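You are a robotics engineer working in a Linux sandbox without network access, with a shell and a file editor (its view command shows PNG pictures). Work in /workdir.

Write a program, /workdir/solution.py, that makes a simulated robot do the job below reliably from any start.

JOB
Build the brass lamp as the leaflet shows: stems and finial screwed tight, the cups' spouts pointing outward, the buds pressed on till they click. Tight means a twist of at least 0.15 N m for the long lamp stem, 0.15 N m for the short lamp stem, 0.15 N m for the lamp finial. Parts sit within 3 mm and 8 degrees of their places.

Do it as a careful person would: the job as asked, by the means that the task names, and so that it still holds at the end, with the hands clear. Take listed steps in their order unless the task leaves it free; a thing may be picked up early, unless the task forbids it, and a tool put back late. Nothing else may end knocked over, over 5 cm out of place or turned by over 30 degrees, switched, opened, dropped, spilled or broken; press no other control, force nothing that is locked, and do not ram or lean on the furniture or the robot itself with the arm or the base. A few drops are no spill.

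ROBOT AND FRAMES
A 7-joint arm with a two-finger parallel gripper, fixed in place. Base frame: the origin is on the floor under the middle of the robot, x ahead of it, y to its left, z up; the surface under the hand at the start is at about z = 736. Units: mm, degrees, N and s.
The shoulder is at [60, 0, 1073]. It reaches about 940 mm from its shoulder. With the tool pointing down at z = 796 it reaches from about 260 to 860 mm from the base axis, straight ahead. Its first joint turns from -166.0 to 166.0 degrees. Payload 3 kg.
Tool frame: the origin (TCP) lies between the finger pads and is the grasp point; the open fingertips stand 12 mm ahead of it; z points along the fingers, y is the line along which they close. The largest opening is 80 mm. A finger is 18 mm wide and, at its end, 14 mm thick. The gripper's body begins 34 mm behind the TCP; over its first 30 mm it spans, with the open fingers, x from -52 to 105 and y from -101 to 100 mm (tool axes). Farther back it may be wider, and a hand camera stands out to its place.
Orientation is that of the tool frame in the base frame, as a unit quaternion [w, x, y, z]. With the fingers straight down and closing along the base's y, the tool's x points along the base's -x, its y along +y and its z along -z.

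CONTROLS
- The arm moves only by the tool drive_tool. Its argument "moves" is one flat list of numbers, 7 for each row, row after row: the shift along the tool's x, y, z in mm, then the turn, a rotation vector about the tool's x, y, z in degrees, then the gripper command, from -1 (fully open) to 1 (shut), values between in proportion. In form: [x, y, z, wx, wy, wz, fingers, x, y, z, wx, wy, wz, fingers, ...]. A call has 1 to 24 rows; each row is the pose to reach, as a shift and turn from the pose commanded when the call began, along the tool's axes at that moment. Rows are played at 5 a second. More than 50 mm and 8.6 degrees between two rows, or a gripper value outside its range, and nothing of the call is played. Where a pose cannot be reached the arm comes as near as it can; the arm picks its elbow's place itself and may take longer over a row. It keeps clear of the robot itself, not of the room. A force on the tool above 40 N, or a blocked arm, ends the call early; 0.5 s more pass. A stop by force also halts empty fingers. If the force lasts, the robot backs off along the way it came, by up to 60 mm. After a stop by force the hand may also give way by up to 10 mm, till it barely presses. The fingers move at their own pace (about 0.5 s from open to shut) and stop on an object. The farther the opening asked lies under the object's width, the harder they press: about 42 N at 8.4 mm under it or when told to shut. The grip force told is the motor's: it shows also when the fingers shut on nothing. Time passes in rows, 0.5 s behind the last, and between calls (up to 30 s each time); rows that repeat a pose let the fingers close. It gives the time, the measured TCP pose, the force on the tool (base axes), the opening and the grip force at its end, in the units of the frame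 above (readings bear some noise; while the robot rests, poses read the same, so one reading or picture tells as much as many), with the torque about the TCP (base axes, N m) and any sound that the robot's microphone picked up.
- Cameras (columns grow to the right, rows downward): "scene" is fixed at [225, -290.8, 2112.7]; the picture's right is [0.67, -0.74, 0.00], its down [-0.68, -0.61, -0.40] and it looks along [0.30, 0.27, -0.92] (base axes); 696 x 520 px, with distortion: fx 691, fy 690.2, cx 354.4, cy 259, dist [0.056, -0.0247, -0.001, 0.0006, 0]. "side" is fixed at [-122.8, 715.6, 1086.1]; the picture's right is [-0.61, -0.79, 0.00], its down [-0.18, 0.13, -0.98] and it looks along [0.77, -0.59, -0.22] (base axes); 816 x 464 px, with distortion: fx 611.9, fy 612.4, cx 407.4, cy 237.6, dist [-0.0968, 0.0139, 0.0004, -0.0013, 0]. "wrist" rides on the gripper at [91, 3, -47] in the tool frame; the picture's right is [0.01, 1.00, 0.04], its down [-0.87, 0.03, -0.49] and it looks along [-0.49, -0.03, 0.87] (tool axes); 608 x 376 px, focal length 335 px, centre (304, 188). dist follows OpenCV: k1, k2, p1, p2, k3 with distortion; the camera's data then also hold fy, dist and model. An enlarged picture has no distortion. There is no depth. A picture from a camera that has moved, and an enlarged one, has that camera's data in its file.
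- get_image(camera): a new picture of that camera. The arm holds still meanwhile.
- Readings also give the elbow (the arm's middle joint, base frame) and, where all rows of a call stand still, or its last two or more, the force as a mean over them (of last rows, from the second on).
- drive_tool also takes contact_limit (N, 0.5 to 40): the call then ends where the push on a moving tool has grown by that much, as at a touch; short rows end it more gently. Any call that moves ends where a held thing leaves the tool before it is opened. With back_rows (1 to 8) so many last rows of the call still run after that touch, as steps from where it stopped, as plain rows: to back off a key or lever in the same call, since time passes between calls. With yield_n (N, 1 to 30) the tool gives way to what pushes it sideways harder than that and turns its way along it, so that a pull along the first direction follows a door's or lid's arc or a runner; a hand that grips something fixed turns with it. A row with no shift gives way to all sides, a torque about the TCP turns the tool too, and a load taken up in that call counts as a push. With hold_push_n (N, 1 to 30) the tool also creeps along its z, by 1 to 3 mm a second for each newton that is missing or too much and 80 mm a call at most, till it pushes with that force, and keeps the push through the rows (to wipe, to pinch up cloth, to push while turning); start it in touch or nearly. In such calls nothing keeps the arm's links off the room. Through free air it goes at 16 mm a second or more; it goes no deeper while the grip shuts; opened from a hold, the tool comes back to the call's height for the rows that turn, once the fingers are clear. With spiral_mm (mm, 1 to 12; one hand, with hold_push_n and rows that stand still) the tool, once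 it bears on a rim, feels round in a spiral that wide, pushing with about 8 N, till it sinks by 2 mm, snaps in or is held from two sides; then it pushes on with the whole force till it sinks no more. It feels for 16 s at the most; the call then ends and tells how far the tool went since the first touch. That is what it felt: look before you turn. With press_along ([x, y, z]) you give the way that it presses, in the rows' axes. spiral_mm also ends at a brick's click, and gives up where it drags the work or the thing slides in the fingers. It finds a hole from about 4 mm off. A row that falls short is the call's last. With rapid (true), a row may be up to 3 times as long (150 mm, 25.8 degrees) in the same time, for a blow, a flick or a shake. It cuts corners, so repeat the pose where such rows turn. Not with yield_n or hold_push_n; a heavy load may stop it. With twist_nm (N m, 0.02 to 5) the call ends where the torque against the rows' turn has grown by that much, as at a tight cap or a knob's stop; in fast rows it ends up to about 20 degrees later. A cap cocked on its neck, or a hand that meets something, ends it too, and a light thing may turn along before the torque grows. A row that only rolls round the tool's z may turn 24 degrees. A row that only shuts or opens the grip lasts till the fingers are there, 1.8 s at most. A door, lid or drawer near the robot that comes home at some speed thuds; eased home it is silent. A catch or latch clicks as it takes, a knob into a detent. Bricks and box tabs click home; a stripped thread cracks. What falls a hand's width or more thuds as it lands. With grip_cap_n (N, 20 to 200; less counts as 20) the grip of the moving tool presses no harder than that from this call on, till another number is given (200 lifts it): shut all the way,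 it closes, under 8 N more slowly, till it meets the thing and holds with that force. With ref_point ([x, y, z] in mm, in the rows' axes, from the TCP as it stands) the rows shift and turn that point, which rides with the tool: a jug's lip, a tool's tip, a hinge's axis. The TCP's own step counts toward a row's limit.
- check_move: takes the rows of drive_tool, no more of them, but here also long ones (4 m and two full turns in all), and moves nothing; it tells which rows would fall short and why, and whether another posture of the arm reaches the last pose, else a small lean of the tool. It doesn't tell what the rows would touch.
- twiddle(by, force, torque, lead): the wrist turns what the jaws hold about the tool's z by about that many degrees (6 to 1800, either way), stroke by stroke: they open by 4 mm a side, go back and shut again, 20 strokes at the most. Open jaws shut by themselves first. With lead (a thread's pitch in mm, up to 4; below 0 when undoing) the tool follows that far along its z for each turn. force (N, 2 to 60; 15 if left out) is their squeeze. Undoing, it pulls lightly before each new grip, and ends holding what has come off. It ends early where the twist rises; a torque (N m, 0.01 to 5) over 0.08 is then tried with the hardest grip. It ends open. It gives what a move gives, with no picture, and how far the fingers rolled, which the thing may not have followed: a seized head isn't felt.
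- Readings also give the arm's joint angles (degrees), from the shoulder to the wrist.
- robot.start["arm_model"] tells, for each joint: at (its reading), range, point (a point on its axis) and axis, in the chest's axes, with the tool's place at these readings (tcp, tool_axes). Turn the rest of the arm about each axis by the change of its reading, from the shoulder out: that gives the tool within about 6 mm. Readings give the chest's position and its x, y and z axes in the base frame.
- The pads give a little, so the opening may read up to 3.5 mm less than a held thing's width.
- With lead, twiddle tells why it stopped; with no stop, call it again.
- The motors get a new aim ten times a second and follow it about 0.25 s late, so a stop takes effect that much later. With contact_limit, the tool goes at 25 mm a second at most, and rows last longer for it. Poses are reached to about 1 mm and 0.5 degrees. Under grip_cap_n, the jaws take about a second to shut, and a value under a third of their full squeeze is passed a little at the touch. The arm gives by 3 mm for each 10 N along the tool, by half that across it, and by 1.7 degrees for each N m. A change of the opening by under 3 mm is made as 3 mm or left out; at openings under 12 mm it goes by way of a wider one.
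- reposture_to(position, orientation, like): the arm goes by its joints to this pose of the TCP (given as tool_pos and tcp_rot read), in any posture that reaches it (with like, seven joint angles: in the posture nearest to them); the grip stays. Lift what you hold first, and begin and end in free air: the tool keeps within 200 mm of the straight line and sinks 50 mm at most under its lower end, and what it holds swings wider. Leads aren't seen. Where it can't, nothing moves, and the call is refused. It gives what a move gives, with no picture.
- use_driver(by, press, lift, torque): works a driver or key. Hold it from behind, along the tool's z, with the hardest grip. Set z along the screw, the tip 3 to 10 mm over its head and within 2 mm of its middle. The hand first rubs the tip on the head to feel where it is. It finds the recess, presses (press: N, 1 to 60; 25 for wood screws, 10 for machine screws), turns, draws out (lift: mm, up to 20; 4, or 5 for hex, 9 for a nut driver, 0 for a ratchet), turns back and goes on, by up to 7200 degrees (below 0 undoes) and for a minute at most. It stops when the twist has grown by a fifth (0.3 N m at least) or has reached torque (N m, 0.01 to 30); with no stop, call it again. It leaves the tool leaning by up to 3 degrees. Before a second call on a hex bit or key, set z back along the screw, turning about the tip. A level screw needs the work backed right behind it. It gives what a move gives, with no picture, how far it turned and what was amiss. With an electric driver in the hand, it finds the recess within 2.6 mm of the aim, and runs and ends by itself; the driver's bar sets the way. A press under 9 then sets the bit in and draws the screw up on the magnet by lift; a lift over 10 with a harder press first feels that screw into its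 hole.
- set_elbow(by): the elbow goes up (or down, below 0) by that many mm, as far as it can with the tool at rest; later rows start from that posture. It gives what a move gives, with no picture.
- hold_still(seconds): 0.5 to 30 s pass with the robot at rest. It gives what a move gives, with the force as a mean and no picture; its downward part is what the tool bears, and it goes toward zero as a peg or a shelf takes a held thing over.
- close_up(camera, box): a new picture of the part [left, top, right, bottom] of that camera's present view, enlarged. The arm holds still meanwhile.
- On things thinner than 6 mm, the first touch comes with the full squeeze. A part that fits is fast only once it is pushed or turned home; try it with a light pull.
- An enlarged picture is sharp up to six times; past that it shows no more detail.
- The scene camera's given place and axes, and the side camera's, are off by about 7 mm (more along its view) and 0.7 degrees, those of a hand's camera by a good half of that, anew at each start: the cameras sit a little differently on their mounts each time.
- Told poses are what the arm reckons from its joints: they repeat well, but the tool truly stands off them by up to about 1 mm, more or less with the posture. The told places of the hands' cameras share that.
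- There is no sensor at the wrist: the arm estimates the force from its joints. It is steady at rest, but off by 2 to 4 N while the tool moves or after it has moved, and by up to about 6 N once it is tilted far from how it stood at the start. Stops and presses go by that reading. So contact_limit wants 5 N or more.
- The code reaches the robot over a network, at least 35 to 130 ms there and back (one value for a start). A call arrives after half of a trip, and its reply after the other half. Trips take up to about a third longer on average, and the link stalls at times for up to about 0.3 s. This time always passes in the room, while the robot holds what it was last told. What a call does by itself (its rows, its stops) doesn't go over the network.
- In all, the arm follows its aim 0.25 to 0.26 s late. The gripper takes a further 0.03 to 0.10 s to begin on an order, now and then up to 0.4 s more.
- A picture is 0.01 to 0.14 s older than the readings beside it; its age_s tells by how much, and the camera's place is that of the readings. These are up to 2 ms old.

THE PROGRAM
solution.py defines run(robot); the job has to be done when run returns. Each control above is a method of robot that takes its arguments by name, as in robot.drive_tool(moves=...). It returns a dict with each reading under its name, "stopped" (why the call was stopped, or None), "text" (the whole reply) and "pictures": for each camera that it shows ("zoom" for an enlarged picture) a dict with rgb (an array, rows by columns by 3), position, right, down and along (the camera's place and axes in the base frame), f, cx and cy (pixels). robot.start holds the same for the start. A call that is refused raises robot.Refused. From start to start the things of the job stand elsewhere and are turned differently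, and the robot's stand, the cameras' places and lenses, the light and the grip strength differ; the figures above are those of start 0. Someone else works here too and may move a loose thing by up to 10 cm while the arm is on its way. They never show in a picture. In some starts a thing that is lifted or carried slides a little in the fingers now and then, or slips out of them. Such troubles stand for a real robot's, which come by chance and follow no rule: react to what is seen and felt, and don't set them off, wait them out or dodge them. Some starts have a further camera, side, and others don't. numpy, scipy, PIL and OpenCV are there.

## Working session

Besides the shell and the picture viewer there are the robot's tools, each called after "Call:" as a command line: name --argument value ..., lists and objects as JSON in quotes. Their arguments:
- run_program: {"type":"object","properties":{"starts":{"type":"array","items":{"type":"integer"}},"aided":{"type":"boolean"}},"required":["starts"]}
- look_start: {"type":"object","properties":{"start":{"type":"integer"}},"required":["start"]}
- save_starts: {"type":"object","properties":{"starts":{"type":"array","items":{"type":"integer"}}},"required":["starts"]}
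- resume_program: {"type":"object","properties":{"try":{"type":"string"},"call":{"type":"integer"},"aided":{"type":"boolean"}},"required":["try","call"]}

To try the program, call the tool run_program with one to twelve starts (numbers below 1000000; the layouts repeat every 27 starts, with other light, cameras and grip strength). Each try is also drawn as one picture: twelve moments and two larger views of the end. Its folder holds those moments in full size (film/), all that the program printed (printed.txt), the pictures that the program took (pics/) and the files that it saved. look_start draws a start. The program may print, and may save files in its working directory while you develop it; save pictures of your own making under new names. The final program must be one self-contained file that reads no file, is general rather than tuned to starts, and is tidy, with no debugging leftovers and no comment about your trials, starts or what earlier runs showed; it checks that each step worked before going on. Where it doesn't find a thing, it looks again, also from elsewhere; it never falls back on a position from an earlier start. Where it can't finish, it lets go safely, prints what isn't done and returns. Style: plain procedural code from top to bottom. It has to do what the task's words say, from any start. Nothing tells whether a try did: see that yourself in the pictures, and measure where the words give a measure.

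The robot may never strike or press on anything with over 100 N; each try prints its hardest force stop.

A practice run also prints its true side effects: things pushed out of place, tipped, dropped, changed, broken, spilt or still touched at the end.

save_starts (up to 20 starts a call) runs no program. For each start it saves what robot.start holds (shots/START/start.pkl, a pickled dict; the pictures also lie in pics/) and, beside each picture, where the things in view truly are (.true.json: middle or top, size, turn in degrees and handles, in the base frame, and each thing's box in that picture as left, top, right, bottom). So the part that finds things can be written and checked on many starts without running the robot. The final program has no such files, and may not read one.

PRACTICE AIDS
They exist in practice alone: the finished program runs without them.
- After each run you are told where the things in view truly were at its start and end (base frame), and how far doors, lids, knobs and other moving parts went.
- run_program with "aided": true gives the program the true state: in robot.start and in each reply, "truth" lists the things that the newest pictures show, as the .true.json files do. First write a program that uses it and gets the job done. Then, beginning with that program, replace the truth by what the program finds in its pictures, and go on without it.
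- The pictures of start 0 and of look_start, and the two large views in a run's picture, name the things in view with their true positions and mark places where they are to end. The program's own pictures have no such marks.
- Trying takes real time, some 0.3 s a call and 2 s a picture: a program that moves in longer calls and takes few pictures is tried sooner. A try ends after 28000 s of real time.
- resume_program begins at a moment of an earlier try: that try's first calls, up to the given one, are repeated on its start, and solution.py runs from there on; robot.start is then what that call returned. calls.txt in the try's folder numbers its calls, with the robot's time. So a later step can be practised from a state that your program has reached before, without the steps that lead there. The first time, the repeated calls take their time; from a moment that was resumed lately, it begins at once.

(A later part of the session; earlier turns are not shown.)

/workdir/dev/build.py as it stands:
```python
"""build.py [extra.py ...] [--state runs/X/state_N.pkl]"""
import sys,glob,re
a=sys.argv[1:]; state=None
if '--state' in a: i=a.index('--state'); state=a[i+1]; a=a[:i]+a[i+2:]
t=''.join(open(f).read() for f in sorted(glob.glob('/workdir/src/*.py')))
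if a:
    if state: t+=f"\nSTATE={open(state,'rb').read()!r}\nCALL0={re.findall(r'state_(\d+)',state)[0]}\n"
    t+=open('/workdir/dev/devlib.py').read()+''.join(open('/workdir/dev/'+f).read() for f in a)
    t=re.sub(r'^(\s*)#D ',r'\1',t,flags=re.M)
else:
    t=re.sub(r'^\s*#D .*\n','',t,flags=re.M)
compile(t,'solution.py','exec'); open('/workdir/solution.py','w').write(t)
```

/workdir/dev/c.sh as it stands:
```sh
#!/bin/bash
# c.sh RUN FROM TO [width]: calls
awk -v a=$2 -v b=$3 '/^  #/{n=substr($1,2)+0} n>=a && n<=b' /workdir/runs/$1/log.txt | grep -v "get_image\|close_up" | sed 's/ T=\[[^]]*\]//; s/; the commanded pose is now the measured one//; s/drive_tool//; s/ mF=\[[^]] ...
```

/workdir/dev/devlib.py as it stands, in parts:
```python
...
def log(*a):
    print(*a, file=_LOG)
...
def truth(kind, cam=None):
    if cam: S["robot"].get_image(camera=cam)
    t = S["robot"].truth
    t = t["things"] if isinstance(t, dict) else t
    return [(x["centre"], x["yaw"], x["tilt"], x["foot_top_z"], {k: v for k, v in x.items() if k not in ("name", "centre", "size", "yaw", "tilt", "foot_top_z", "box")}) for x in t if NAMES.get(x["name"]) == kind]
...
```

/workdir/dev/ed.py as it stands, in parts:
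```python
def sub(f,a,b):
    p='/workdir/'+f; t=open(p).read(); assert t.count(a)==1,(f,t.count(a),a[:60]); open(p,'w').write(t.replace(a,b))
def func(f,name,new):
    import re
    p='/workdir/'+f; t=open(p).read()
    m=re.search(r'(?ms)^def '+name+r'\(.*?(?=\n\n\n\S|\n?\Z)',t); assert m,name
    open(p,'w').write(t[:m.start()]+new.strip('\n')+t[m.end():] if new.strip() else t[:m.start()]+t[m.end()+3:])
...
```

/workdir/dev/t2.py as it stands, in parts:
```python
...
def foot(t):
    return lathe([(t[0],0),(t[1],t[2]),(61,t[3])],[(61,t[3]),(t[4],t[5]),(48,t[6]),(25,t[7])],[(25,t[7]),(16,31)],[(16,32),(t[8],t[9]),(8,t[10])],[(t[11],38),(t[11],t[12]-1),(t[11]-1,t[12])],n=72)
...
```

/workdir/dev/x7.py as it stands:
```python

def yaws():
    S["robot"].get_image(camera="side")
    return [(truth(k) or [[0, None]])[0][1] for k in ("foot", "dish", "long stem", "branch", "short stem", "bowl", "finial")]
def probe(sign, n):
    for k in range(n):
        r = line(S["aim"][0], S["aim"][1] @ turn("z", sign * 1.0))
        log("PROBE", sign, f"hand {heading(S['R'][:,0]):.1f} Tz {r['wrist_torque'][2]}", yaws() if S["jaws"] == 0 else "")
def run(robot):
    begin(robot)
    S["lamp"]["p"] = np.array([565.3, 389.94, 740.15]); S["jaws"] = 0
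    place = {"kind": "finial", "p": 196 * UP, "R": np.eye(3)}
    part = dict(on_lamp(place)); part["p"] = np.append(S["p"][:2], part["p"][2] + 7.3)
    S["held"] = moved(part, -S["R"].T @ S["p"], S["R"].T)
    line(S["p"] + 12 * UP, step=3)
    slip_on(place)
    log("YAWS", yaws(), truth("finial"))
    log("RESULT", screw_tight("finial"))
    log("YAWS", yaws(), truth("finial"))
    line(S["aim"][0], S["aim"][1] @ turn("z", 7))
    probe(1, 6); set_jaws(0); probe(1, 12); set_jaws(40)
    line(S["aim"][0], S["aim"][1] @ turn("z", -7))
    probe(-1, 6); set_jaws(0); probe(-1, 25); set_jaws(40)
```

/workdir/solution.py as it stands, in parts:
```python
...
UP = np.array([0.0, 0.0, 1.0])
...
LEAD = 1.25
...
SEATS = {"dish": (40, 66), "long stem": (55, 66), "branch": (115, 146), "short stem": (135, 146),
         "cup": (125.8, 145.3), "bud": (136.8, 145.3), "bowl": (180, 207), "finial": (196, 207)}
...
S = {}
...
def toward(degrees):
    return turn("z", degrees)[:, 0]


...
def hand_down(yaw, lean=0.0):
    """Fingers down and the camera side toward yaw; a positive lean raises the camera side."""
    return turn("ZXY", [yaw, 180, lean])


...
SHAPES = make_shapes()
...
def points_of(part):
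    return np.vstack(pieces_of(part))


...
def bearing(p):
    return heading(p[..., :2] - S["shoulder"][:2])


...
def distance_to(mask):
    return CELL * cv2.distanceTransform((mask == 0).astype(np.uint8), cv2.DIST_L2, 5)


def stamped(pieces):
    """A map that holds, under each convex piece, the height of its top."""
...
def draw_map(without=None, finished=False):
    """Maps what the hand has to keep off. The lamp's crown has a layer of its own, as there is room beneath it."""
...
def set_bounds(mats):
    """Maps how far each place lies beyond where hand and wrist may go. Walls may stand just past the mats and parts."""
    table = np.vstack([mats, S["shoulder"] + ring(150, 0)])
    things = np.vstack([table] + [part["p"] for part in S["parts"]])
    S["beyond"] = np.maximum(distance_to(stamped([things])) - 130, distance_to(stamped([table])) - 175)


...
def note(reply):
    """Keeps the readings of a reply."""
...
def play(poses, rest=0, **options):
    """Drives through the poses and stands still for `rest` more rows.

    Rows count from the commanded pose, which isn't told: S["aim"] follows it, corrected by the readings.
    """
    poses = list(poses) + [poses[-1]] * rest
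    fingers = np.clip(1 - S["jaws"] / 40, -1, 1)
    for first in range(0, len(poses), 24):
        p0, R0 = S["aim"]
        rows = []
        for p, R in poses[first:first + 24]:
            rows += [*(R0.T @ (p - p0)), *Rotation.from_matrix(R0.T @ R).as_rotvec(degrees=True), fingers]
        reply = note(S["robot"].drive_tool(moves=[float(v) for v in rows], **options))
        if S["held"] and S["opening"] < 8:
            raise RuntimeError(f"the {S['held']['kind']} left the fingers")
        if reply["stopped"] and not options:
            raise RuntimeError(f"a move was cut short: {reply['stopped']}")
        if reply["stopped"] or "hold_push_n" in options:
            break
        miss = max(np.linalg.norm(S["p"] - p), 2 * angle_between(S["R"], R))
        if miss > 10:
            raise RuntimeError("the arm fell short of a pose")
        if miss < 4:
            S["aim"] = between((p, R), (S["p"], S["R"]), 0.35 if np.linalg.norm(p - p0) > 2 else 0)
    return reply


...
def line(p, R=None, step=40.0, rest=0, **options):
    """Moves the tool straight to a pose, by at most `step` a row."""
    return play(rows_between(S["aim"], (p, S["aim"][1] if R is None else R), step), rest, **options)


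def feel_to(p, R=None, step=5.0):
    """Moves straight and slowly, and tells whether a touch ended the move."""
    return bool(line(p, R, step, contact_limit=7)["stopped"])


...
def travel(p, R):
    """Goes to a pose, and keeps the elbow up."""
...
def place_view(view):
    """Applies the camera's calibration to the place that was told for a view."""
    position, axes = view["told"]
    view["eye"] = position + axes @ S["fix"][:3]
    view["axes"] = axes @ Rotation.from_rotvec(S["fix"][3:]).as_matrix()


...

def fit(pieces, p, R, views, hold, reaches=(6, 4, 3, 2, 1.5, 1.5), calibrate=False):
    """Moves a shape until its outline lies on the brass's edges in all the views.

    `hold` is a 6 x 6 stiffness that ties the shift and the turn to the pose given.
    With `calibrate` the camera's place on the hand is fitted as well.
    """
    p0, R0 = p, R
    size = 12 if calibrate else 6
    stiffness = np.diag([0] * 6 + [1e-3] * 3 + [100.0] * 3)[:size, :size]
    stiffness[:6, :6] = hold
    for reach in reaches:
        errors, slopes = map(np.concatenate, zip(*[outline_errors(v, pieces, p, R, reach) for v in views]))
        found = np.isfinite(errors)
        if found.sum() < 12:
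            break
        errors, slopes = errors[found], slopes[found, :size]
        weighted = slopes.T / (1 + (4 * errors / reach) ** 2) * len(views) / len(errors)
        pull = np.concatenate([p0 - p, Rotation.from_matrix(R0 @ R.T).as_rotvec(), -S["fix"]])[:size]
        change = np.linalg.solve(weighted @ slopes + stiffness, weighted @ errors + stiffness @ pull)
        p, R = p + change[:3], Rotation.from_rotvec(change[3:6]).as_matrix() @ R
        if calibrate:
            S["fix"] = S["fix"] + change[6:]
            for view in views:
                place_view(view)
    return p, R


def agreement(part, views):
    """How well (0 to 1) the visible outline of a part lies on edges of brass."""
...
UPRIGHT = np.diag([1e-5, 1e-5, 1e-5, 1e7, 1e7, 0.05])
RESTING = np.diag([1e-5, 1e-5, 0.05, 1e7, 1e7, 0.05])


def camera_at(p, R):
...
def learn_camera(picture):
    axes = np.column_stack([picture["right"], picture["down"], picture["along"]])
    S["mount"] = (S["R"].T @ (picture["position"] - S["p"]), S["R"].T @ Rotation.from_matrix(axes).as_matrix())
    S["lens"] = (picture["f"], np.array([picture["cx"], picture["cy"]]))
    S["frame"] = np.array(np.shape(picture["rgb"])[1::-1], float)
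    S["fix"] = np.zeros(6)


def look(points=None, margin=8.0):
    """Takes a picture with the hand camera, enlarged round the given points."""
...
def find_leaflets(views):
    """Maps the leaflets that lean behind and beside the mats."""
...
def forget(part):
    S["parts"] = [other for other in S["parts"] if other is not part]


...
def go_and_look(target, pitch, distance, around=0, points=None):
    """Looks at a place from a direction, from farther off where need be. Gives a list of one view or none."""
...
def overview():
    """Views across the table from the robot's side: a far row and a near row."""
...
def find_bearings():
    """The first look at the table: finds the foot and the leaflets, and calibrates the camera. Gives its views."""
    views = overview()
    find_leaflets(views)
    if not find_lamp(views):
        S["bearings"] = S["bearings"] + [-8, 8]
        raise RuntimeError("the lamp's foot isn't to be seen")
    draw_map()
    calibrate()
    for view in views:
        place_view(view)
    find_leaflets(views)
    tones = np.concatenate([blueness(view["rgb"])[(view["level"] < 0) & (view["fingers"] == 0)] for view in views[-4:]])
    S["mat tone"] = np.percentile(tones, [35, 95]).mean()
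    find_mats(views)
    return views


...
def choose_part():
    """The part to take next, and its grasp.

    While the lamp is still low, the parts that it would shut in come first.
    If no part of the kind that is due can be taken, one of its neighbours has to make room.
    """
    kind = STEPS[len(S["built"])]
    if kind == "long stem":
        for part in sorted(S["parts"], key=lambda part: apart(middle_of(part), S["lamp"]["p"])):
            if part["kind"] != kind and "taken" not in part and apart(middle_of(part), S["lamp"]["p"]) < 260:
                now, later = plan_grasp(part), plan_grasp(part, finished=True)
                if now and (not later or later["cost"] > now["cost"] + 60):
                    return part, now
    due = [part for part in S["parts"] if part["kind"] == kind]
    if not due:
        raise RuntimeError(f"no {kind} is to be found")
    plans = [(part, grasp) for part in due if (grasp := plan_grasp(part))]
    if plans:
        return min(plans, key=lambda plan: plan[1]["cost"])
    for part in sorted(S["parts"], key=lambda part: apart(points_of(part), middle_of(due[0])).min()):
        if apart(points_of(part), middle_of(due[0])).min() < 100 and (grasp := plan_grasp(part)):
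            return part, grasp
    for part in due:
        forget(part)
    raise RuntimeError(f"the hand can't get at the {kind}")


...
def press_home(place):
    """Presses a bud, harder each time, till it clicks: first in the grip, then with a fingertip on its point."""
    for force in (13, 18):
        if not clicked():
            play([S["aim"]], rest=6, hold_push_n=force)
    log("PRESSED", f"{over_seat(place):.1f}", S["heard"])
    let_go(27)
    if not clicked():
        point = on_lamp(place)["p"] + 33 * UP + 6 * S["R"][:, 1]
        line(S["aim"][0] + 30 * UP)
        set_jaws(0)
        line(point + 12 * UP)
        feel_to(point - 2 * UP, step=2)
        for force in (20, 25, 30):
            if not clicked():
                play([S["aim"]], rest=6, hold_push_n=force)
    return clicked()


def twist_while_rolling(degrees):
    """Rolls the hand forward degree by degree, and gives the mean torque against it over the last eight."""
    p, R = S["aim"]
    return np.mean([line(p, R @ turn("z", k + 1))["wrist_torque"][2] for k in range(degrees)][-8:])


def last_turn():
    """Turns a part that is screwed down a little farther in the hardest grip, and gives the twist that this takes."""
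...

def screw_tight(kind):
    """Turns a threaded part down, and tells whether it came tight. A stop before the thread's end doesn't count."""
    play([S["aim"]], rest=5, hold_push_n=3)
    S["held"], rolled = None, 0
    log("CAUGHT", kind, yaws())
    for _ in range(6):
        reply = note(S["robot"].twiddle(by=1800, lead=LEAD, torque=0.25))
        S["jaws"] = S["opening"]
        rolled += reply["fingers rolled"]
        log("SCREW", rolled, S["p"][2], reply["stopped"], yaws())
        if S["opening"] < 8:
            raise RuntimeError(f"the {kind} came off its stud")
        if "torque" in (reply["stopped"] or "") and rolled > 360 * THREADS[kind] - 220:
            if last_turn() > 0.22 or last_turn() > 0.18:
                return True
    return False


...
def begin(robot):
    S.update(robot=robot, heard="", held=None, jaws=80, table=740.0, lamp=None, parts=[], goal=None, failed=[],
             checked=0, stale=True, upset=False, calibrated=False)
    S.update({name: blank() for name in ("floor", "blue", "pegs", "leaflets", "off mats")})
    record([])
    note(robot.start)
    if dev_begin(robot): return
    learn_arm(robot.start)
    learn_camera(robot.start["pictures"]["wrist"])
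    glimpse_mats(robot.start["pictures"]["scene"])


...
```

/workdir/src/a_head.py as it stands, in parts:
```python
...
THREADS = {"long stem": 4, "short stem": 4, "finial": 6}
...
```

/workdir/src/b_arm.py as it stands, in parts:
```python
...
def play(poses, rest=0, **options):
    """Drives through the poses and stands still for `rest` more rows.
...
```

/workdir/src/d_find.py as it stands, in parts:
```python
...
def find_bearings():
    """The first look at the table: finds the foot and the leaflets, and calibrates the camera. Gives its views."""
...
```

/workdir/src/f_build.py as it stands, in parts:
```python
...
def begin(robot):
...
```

View /workdir/runs/024_start139/film.png

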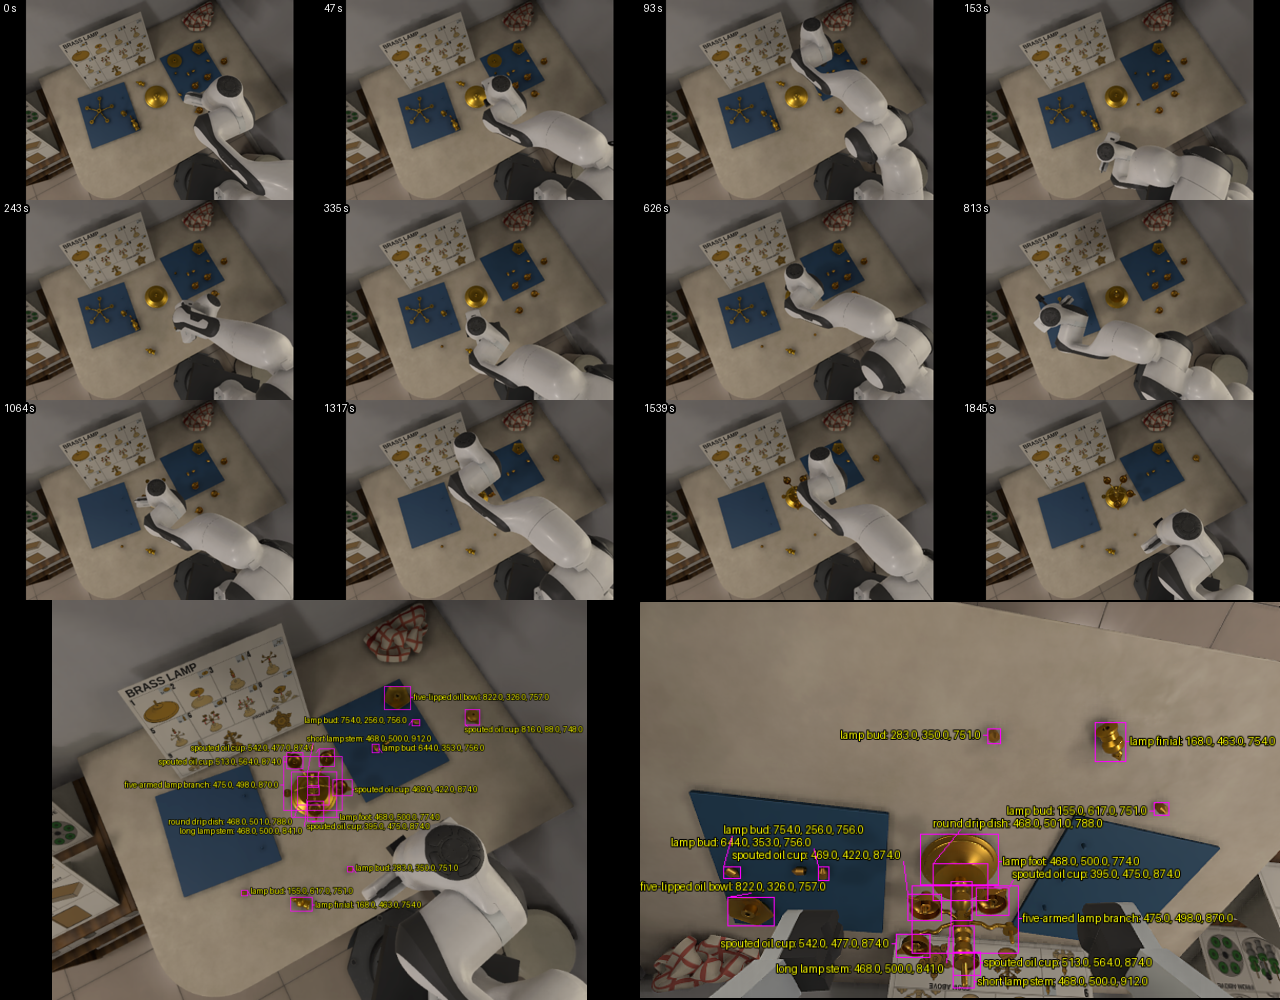

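```bash
cd /workdir && dev/c.sh 024_start138 856 876 330;  echo; dev/c.sh 024_start141 103 111 330; grep -c "NOTE unwind" runs/024_start1*/log.txt | tr '\n' ' '
```

```text
HOLD bud [ 0.   -0.06 -0.07] [0. 0. 0.] 0.99 -> 1.00 taken
HOLD bud [-0.28 -0.07  0.1 ] [0.   1.55 0.78] 0.99 -> 1.00 
HOLD bud [-0.28 -0.07  0.1 ] [0.   1.55 0.78] 0.99 -> 1.00 
  #857  n=3 to=[-0.1,119.8,-0.1,-0.1,0.1,0.0,1.0] -> t=1415.4 p=[453.9,519.0,982.3] F=[0.1,1.8,-1.4] op=13.8 gf=26.1 q=[44,23,9,100,-4,56,-179]
LAMP [413.01 460.79 744.18] [ 0.82  0.03 -0.05] turn 0.2 score 0.88
  #859  n=2 to=[0.7,0.4,25.2,-0.1,0.1,-0.2,1.0] -> t=1416.4 p=[454.5,519.4,956.2] F=[-0.2,-0.2,-2.2] op=13.8 gf=26.2 q=[43,24,9,102,-5,53,-178]
  #860  contact_limit=7 n=8 to=[0.1,-0.0,37.8,-0.0,-0.1,-0.0,1.0] -> t=1418.6 p=[454.5,520.1,918.7] F=[2.4,-0.1,0.7] op=13.8 gf=25.6 q=[45,27,8,103,-5,48,-178]
LAMP [412.94 460.76 744.17] [-0.07 -0.02 -0.01] turn -0.1 score 0.88
  #862  contact_limit=7 n=3 to=[-0.2,0.2,8.9,0.0,-0.1,0.0,1.0] -> t=1419.9 p=[454.5,518.9,910.2] F=[0.7,2.1,-1.1] op=13.8 gf=26.1 q=[45,28,8,103,-5,47,-178]
  #863  contact_limit=7 n=9 to=[0.2,-0.1,16.6,0.0,-0.1,-0.0,1.0] -> stopped=stopped in row 8: TOUCH the tool got t=1422.1 p=[454.2,519.0,899.8] F=[0.2,0.5,0.7] op=13.8 gf=25.9 q=[45,29,8,103,-5,47,-178]
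SLIP ON bud 1.4 [-0.69  0.05 -1.41]
  #864  hold_push_n=13 n=7 to=[0.0,0.0,0.0,0.0,0.0,0.0,1.0] -> t=1424.0 p=[454.9,520.0,896.9] F=[0.1,-2.1,11.7] op=13.8 gf=26.3 q=[45,30,8,103,-5,47,-178]
  #865  hold_push_n=18 n=7 to=[0.0,0.0,0.0,0.0,0.0,0.0,1.0] -> t=1426.0 p=[455.1,520.5,896.4] F=[0.1,-3.6,16.7] op=13.8 gf=26.2 q=[45,30,8,103,-5,46,-178]
PRESSED -2.0 
  #866  n=2 to=[0.0,0.0,0.0,0.0,0.0,0.0,0.3] -> t=1428.1 p=[454.8,520.3,897.1] F=[0.3,0.5,-1.3] op=26.7 gf=0.1 q=[45,30,8,103,-5,46,-178]
  #867  n=1 to=[0.1,-0.0,-30.0,0.0,0.0,0.0,0.3] -> t=1428.8 p=[454.7,519.6,916.5] F=[0.9,1.4,-0.6] op=26.7 gf=0.0 q=[44,28,9,103,-5,48,-178]
  #868  n=2 to=[0.0,0.0,0.0,0.0,0.0,0.0,1.0] -> t=1430.0 p=[454.7,519.6,916.5] F=[0.8,1.2,-0.2] op=0.0 gf=20.1 q=[44,28,9,103,-5,48,-178]
  #869  n=1 to=[-0.1,5.8,-9.5,0.0,0.0,0.0,1.0] -> t=1430.7 p=[459.8,516.5,926.2] F=[1.0,0.8,-2.5] op=0.0 gf=20.3 q=[44,27,9,102,-5,49,-179]
  #870  contact_limit=7 n=8 to=[-0.2,-0.0,14.1,0.0,0.0,0.0,1.0] -> stopped=stopped in row 8: TOUCH the tool got t=1433.2 p=[459.9,516.4,915.8] F=[0.2,1.4,-0.8] op=0.0 gf=20.7 q=[43,28,9,103,-5,48,-178]
  #871  hold_push_n=20 n=7 to=[0.0,0.0,0.0,0.0,0.0,0.0,1.0] -> t=1435.2 p=[460.0,516.3,914.4] F=[-5.2,-7.2,19.7] op=0.0 gf=20.2 q=[43,28,9,103,-5,48,-179] heard=snap
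  #872  n=4 to=[0.2,-0.1,-70.0,0.0,0.0,0.0,1.0] -> t=1436.5 p=[459.3,515.9,972.8] F=[0.6,0.4,-3.5] op=0.0 gf=20.2 q=[42,23,10,101,-5,55,-179]
MISHAP the arm fell short of a pose ['mount', 'line', 'play']
  #873  n=2 to=[0.0,0.0,0.0,0.0,0.0,0.0,0.8] -> t=1437.7 p=[459.4,516.0,972.8] F=[0.7,0.5,-3.6] op=6.0 gf=0.0 q=[42,23,10,101,-5,55,-179]
  #874  contact_limit=7 n=15 to=[0.1,0.0,-70.0,0.0,0.0,0.0,0.8] -> t=1441.2 p=[459.9,516.5,1042.9] F=[0.7,-1.1,-0.9] op=6.0 gf=0.0 q=[41,20,12,96,-4,64,-179]
  #875  n=24 to=[-170.4,-26.3,-44.2,5.5,5.9,158.9,0.8] -> t=1446.6 p=[339.8,392.3,1086.7] F=[1.1,1.2,-1.0] op=6.0 gf=0.1 q=[46,-14,8,133,-1,56,-19]
  #876  n=8 to=[44.7,22.2,1.9,-1.1,-1.3,43.2,0.8] -> t=1448.8 p=[308.3,354.7,1081.0] F=[0.0,-0.4,-0.8] op=6.0 gf=0.1 q=[41,-24,13,143,3,54,19]

  #104  n=3 to=[-4.6,-0.2,64.4,0.1,0.1,0.1,-0.5] -> t=152.8 p=[499.7,491.1,831.3] F=[0.2,-0.1,0.7] op=59.6 gf=0.1 q=[48,39,3,96,-24,50,-59]
PICK short stem [526.61 456.63 760.78] tilt 90 score 0.84 {'p': array([501.08, 489.78, 772.38]), 'width': 23.9, 'regrasps': 2, 'cost': 259.248535700892, 'jaws': 35.9} 15.439745715031165
  #106  n=2 to=[-14.1,-0.3,6.3,0.1,-1.6,-0.3,0.1] -> t=154.6 p=[492.5,499.8,820.4] F=[0.5,0.5,0.3] op=35.7 gf=0.1 q=[49,40,3,96,-23,49,-59]
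  #107  contact_limit=7 n=10 to=[-0.2,-0.2,49.9,0.0,-0.2,-0.0,0.1] -> t=157.2 p=[501.0,490.2,771.9] F=[-0.8,-0.3,1.0] op=35.7 gf=0.1 q=[49,46,1,95,-23,44,-59]
  #108  n=2 to=[0.0,0.0,0.0,0.0,0.0,0.0,1.0] -> t=158.4 p=[501.7,494.4,781.7] F=[-0.6,3.7,16.6] op=0.0 gf=25.5 q=[49,45,1,95,-23,44,-59]
MISHAP the arm fell short of a pose ['pick_up', 'set_jaws', 'play']
  #109  n=2 to=[0.0,0.0,0.0,0.0,0.0,0.0,0.8] -> t=160.2 p=[501.7,494.5,781.8] F=[-0.8,0.4,0.9] op=6.1 gf=0.0 q=[49,45,1,95,-23,44,-59]
  #110  contact_limit=7 n=14 to=[2.6,-0.1,-69.8,0.0,0.0,0.0,0.8] -> stopped=stopped in row 3: TOUCH the tool got t=161.4 p=[500.4,493.1,781.5] F=[-0.8,0.4,0.6] op=6.1 gf=0.0 q=[49,44,1,96,-23,44,-59]
  #111  n=20 to=[185.5,179.0,-259.6,-7.5,-14.6,112.9,0.8] -> t=166.1 p=[424.1,295.6,1080.7] F=[-0.3,0.5,-0.7] op=6.1 gf=0.1 q=[47,-17,-6,137,-7,52,29]
runs/024_start132/log.txt:1 runs/024_start133/log.txt:0 runs/024_start134/log.txt:0 runs/024_start135/log.txt:0 runs/024_start136/log.txt:0 runs/024_start137/log.txt:0 runs/024_start138/log.txt:0 runs/024_start139/log.txt:0 runs/024_start140/log.txt:0 runs/024_start141/log.txt:0 runs/024_start142/log.txt:0 runs/024_start143/log.txt:0 
```

```bash
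cd /workdir && python3 - <<'E'
import glob,re
for f in sorted(glob.glob('runs/024_start*/log.txt')):
    L=open(f).read().split('\n'); out=[]
    for i,l in enumerate(L):
        if l.startswith('PRESSED'):
            z=lambda l: eval(re.search(r' p=(\S+)',l)[1])[2]
            out.append(f"{re.search(r'hold_push_n=(\d+)',L[i-1])[1]}:{z(L[i+1])-z(L[i-1]):.1f}/{z(L[i+2])-z(L[i-1]):.1f}")
    print(f[14:17],out)
E
sed -n 866,868p runs/024_start138/calls.txt | cut -c1-300; grep -A3 -B6 "NOTE unwind" runs/024_start132/log.txt | sed 's/ T=\[[^]]*\]//; s/ mF=\[[^]]*\]//' | cut -c1-230
```

```text
866 1428.1 s drive_tool
867 1428.8 s drive_tool
868 1430.0 s drive_tool
NOTE unwind [ 32. -26. -75. 137. -31.  54. -22.]
  #1 drive_tool n=3 to=[0.0,0.0,-88.2,0.0,0.0,0.0,-1.0] -> t=1.3 p=[392.8,-336.5,1079.9] F=[0.5,-0.2,-1.2] op=80.0 gf=0.0 q=[25,-31,-62,130,-30,68,-21]
  #2 reposture_to position=[409.54369923337674,-19.62564488409308,1080.0] orientation=[1.7261823244679405e-18,0.02819069670814109,0.9996025633316021,6.12080039801768e-17] like=[-3.2264180061673287,-36.28279789812675,-0.00905221274
  #3 drive_tool n=9 to=[-42.5,-200.2,58.6,3.7,-17.3,25.6,-1.0] -> t=6.2 p=[441.0,-222.2,1021.4] F=[0.2,0.6,0.3] op=80.0 gf=0.1 q=[-19,-22,-11,155,-7,29,3]Traceback (most recent call last):
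  File "<stdin>", line 7, in <module>
TypeError: 'NoneType' object is not subscriptable
```

```bash
cd /workdir && python3 - <<'E'
import glob,re
for f in sorted(glob.glob('runs/024_start*/log.txt')):
    L=open(f).read().split('\n'); out=[]
    for i,l in enumerate(L):
        if l.startswith('PRESSED'):
            z=lambda l: eval(re.search(r' p=(\S+)',l)[1])[2]
            m=re.search(r'hold_push_n=(\d+)',L[i-1])
            out.append(f"{m and m[1]}:{z(L[i+1])-z(L[i-1]):.1f}/{z(L[i+2])-z(L[i-1]):.1f}")
    print(f[14:17],*out)
E
```

```text
Traceback (most recent call last):
  File "<stdin>", line 8, in <module>
  File "<stdin>", line 6, in <lambda>
TypeError: 'NoneType' object is not subscriptable
```

```bash
cd /workdir && python3 - <<'E'
import glob,re
for f in sorted(glob.glob('runs/024_start*/log.txt')):
    L=[l for l in open(f) if l.startswith(('  #','PRESSED'))]; out=[]
    for i,l in enumerate(L):
        if l.startswith('PRESSED'):
            z=lambda l: eval(re.search(r' p=(\S+)',l)[1])[2]
            m=re.search(r'hold_push_n=(\d+)',L[i-1])
            out.append(f"{m and m[1]}:{z(L[i+1])-z(L[i-1]):.1f}/{z(L[i+2])-z(L[i-1]):.1f}")
    print(f[14:17],*out)
E
```

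```text
132 None:1.4/70.6 None:1.2/70.7 13:0.1/64.1 13:0.0/64.5 None:0.0/69.6
133 None:1.0/71.0 13:0.0/63.0 13:0.0/62.9 13:0.0/63.8 13:-0.1/63.5
134 None:0.0/70.7 None:1.0/71.2 None:1.2/70.7 13:0.1/64.6 None:0.8/70.7
135 13:0.0/65.5 None:0.0/70.6 None:0.9/70.5 None:0.0/70.1 13:0.0/65.0
136 None:1.0/70.4 13:0.0/64.1 9:0.0/70.0 None:-0.1/69.9 None:-0.1/69.6
137 None:1.2/70.7 None:1.2/71.4 18:0.2/62.2 13:0.1/63.7 13:0.0/63.1
138 None:0.4/70.4 13:-0.1/63.6 None:0.4/70.5 13:0.0/64.1 18:0.7/20.1
139
140 None:0.0/70.7 13:0.0/63.8 None:0.3/70.5 13:0.0/62.7 None:1.0/70.4
141 13:0.1/65.1 13:0.0/64.4 13:0.0/63.5 13:0.0/64.5 13:0.0/62.8
142 13:0.0/64.5 18:0.0/63.0 None:0.0/69.7 None:0.0/70.5 None:0.0/70.1
143
```

```bash
cd /workdir/dev && cat ed.py && cat > e9.py <<'E'
from ed import *
t=open(F).read()
a=t.index('def twist_while_rolling'); b=t.index('def screw_tight')
open(F,'w').write(t[:a]+t[b:])
sub(F,'''            if last_turn() > 0.22 or last_turn() > 0.18:
                return True
''','''            reply = note(S["robot"].twiddle(by=20, force=60, lead=LEAD, torque=0.35))
            #D log("LAST TURN", reply["fingers rolled"], reply["stopped"], yaws())
            return True
''')
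sub(F,'line(S["aim"][0] + 30 * UP)','line(S["aim"][0] + 45 * UP)')
sub(B,'if miss > 10:','if miss > 14:')
sub(B,'''distance_to(stamped([table])) - 175)''','''distance_to(stamped([table])) - S["leeway"])''')
sub(F,'checked=0, stale=True,','checked=0, leeway=175, stale=True,')
sub(E,'''    for part in due:
        forget(part)
''','''    for part in due:
        forget(part)
    S["leeway"] += 50
''')
sub(E,'''one of its neighbours has to make room.
''','''one of its neighbours has to make room.
    Failing that, it is looked for anew, and the hand may go farther past the mats for it.
''')
func(D,'calibrate','''def feel_table():
    """The table's height, from the touch of a fingertip on the foot's stud."""
    R = hand_down(bearing(S["lamp"]["p"]) + 180)
    rise = SEATS["dish"][1] + 12.2
    p = S["lamp"]["p"] + rise * UP + 6 * R[:, 1]
    S["jaws"] = 0
    travel(p + 50 * UP, R)
    touched = not feel_to(p + 12 * UP, R) and feel_to(p - 12 * UP, R, step=2)
    height = S["p"][2] - rise
    S["jaws"] = 80
    line(p + 70 * UP, R, step=25)
    #D log("TOUCHED", touched, f"{height:.1f} seen {S['lamp']['p'][2]:.1f}")
    if not touched:
        raise RuntimeError("the foot isn't where it was seen")
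    return height


def calibrate():
    """Learns the table's height, and the hand camera's true place from views all round the foot."""
    lamp, views = S["lamp"], []
    for around, pitch, distance, aside in ((0, 38, 360, 170), (-75, 33, 220, 100), (0, 4, 240, -100), (0, 30, 178, 0),
                                           (80, 15, 230, -100), (160, 30, 178, 0), (80, 35, 240, 100)):
        target = lamp["p"] + aside * toward(bearing(lamp["p"]) + around + 90)
        views += go_and_look(target, pitch, distance, around + bearing(lamp["p"]) - bearing(target), points_of(lamp))
    if len(views) < 4:
        raise RuntimeError("the hand can't look round the foot")
    lamp["p"] = fit(SHAPES["foot"], lamp["p"], lamp["R"], views, UPRIGHT, (12, 10, 8, 6, 4, 3, 2, 1.5, 1.5), True)[0]
    #D log("calibrated", lamp["p"], S["fix"][:3], np.degrees(S["fix"][3:]), np.array([agreement(lamp, [view]) for view in views]))
    if min(agreement(lamp, [view]) for view in views) < 0.5:
        raise RuntimeError("the views of the foot disagree")
    draw_map()
    S["table"] = feel_table()
    S["fix"][:3] += (S["table"] - lamp["p"][2]) * np.mean([view["axes"][2] for view in views], 0)
    lamp["p"][2] = S["table"]
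    for view in views:
        place_view(view)
    lamp["p"] = fit(SHAPES["foot"], lamp["p"], lamp["R"], views, STANDING, (4, 3, 2, 1.5, 1.5), True)[0]
    #D log("calibrated again", lamp["p"], S["fix"][:3], np.degrees(S["fix"][3:]), np.array([agreement(lamp, [view]) for view in views]))
    S["calibrated"] = True
''')
sub(D,'''    views = overview()
    find_leaflets(views)
    if not''','''    S["fix"] = np.zeros(6)
    views = overview()
    find_leaflets(views)
    if not''')
sub(C,'''    S["fix"] = np.zeros(6)
''','')
sub(C,'''RESTING = np.diag([1e-5, 1e-5, 0.05, 1e7, 1e7, 0.05])
''','''RESTING = np.diag([1e-5, 1e-5, 0.05, 1e7, 1e7, 0.05])
STANDING = np.diag([1e-5, 1e-5, 100, 1e7, 1e7, 0.05])
''')
E
python3 e9.py && cd .. && python3 dev/build.py none.py && grep -n "S\[\"fix\"\]" solution.py; cat dev/none.py; cat dev/x7.py | head -30
```

```text
def sub(f,a,b):
    p='/workdir/'+f; t=open(p).read(); assert t.count(a)==1,(f,t.count(a),a[:60]); open(p,'w').write(t.replace(a,b))
def func(f,name,new):
    import re
    p='/workdir/'+f; t=open(p).read()
    m=re.search(r'(?ms)^def '+name+r'\(.*?(?=\n\n\n\S|\n?\Z)',t); assert m,name
    open(p,'w').write(t[:m.start()]+new.strip('\n')+t[m.end():] if new.strip() else t[:m.start()]+t[m.end()+3:])
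A,B,C,D,E,F=['src/'+n+'.py' for n in 'a_head b_arm c_see d_find e_plan f_build'.split()]Traceback (most recent call last):
  File "/workdir/dev/e9.py", line 2, in <module>
    t=open(F).read()
      ~~~~^^^
FileNotFoundError: [Errno 2] No such file or directory: 'src/f_build.py'
cat: dev/none.py: No such file or directory
cat: dev/x7.py: No such file or directory
```

```bash
cd /workdir/dev && python3 - <<'E'
t=open('e9.py').read()
a=t.index('t=open(F)'); b=t.index("sub(F,'''            if last_turn")
t=t[:a]+"func(F,'twist_while_rolling',''); func(F,'last_turn','')\n"+t[b:]
a=t.index('    S["table"] = feel_table()'); b=t.index('    #D log("calibrated again"')
t=t[:a]+'''    S["table"] = lamp["p"][2] = feel_table()
    lamp["p"] = fit(SHAPES["foot"], lamp["p"], lamp["R"], views, STANDING, reaches, calibrate=True)[0]
'''+t[b:]
t=t.replace('''    lamp["p"] = fit(SHAPES["foot"], lamp["p"], lamp["R"], views, UPRIGHT, (12, 10, 8, 6, 4, 3, 2, 1.5, 1.5), True)[0]''','''    reaches = (12, 10, 8, 6, 4, 3, 2, 1.5, 1.5)
    lamp["p"] = fit(SHAPES["foot"], lamp["p"], lamp["R"], views, UPRIGHT, reaches, calibrate=True)[0]''')
open('e9.py','w').write(t)
E
python3 e9.py && cd .. && python3 dev/build.py none.py && grep -n "S\[\"fix\"\]" solution.py | cut -c1-140; cat dev/none.py; sed -n '/^def screw_tight/,/^def record/p' solution.py
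```

```text
547:    view["eye"] = position + axes @ S["fix"][:3]
548:    view["axes"] = axes @ Rotation.from_rotvec(S["fix"][3:]).as_matrix()
645:        pull = np.concatenate([p0 - p, Rotation.from_matrix(R0 @ R.T).as_rotvec(), -S["fix"]])[:size]
649:            S["fix"] = S["fix"] + change[6:]
1084:    log("calibrated", lamp["p"], S["fix"][:3], np.degrees(S["fix"][3:]), np.array([agreement(lamp, [view]) for view in views]))
1090:    log("calibrated again", lamp["p"], S["fix"][:3], np.degrees(S["fix"][3:]), np.array([agreement(lamp, [view]) for view in views]))
1102:    S["fix"] = np.zeros(6)

def screw_tight(kind):
    """Turns a threaded part down, and tells whether it came tight. A stop before the thread's end doesn't count."""
    play([S["aim"]], rest=5, hold_push_n=3)
    S["held"], rolled = None, 0
    log("CAUGHT", kind, yaws())
    for _ in range(6):
        reply = note(S["robot"].twiddle(by=1800, lead=LEAD, torque=0.25))
        S["jaws"] = S["opening"]
        rolled += reply["fingers rolled"]
        log("SCREW", rolled, S["p"][2], reply["stopped"], yaws())
        if S["opening"] < 8:
            raise RuntimeError(f"the {kind} came off its stud")
        if "torque" in (reply["stopped"] or "") and rolled > 360 * THREADS[kind] - 220:
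            reply = note(S["robot"].twiddle(by=20, force=60, lead=LEAD, torque=0.35))
            log("LAST TURN", reply["fingers rolled"], reply["stopped"], yaws())
            return True
    return False


def record(built):
```

```bash
cd /workdir/dev && cat > e10.py <<'E'
from ed import *
func(F,'screw_tight','''def twiddle(**options):
    reply = note(S["robot"].twiddle(lead=LEAD, **options))
    S["jaws"] = S["opening"]
    #D log("SCREW", reply["fingers rolled"], S["p"][2], reply["stopped"], yaws())
    return reply


def screw_tight(kind):
    """Turns a threaded part down, and tells whether it came tight. A stop before the thread's end doesn't count."""
    play([S["aim"]], rest=5, hold_push_n=3)
    S["held"], rolled = None, 0
    #D log("CAUGHT", kind, yaws())
    for _ in range(6):
        reply = twiddle(by=1800, torque=0.25)
        rolled += reply["fingers rolled"]
        if S["opening"] < 8:
            raise RuntimeError(f"the {kind} came off its stud")
        if "torque" in (reply["stopped"] or "") and rolled > 360 * THREADS[kind] - 220:
            twiddle(by=20, force=60, torque=0.35)
            return True
    return False
''')
E
python3 e10.py && cat > x8.py <<'E'

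def run(robot):
    begin(robot)
    for k in range(3):
        try:
            S["jaws"], S["search"] = 80, 170
            draw_map(); find_bearings(); break
        except RuntimeError as e: log("MISHAP", e)
    log("TRUE", truth("foot", "wrist"))
E
cd .. && python3 dev/build.py x8.py
```

```text
(no output)
```

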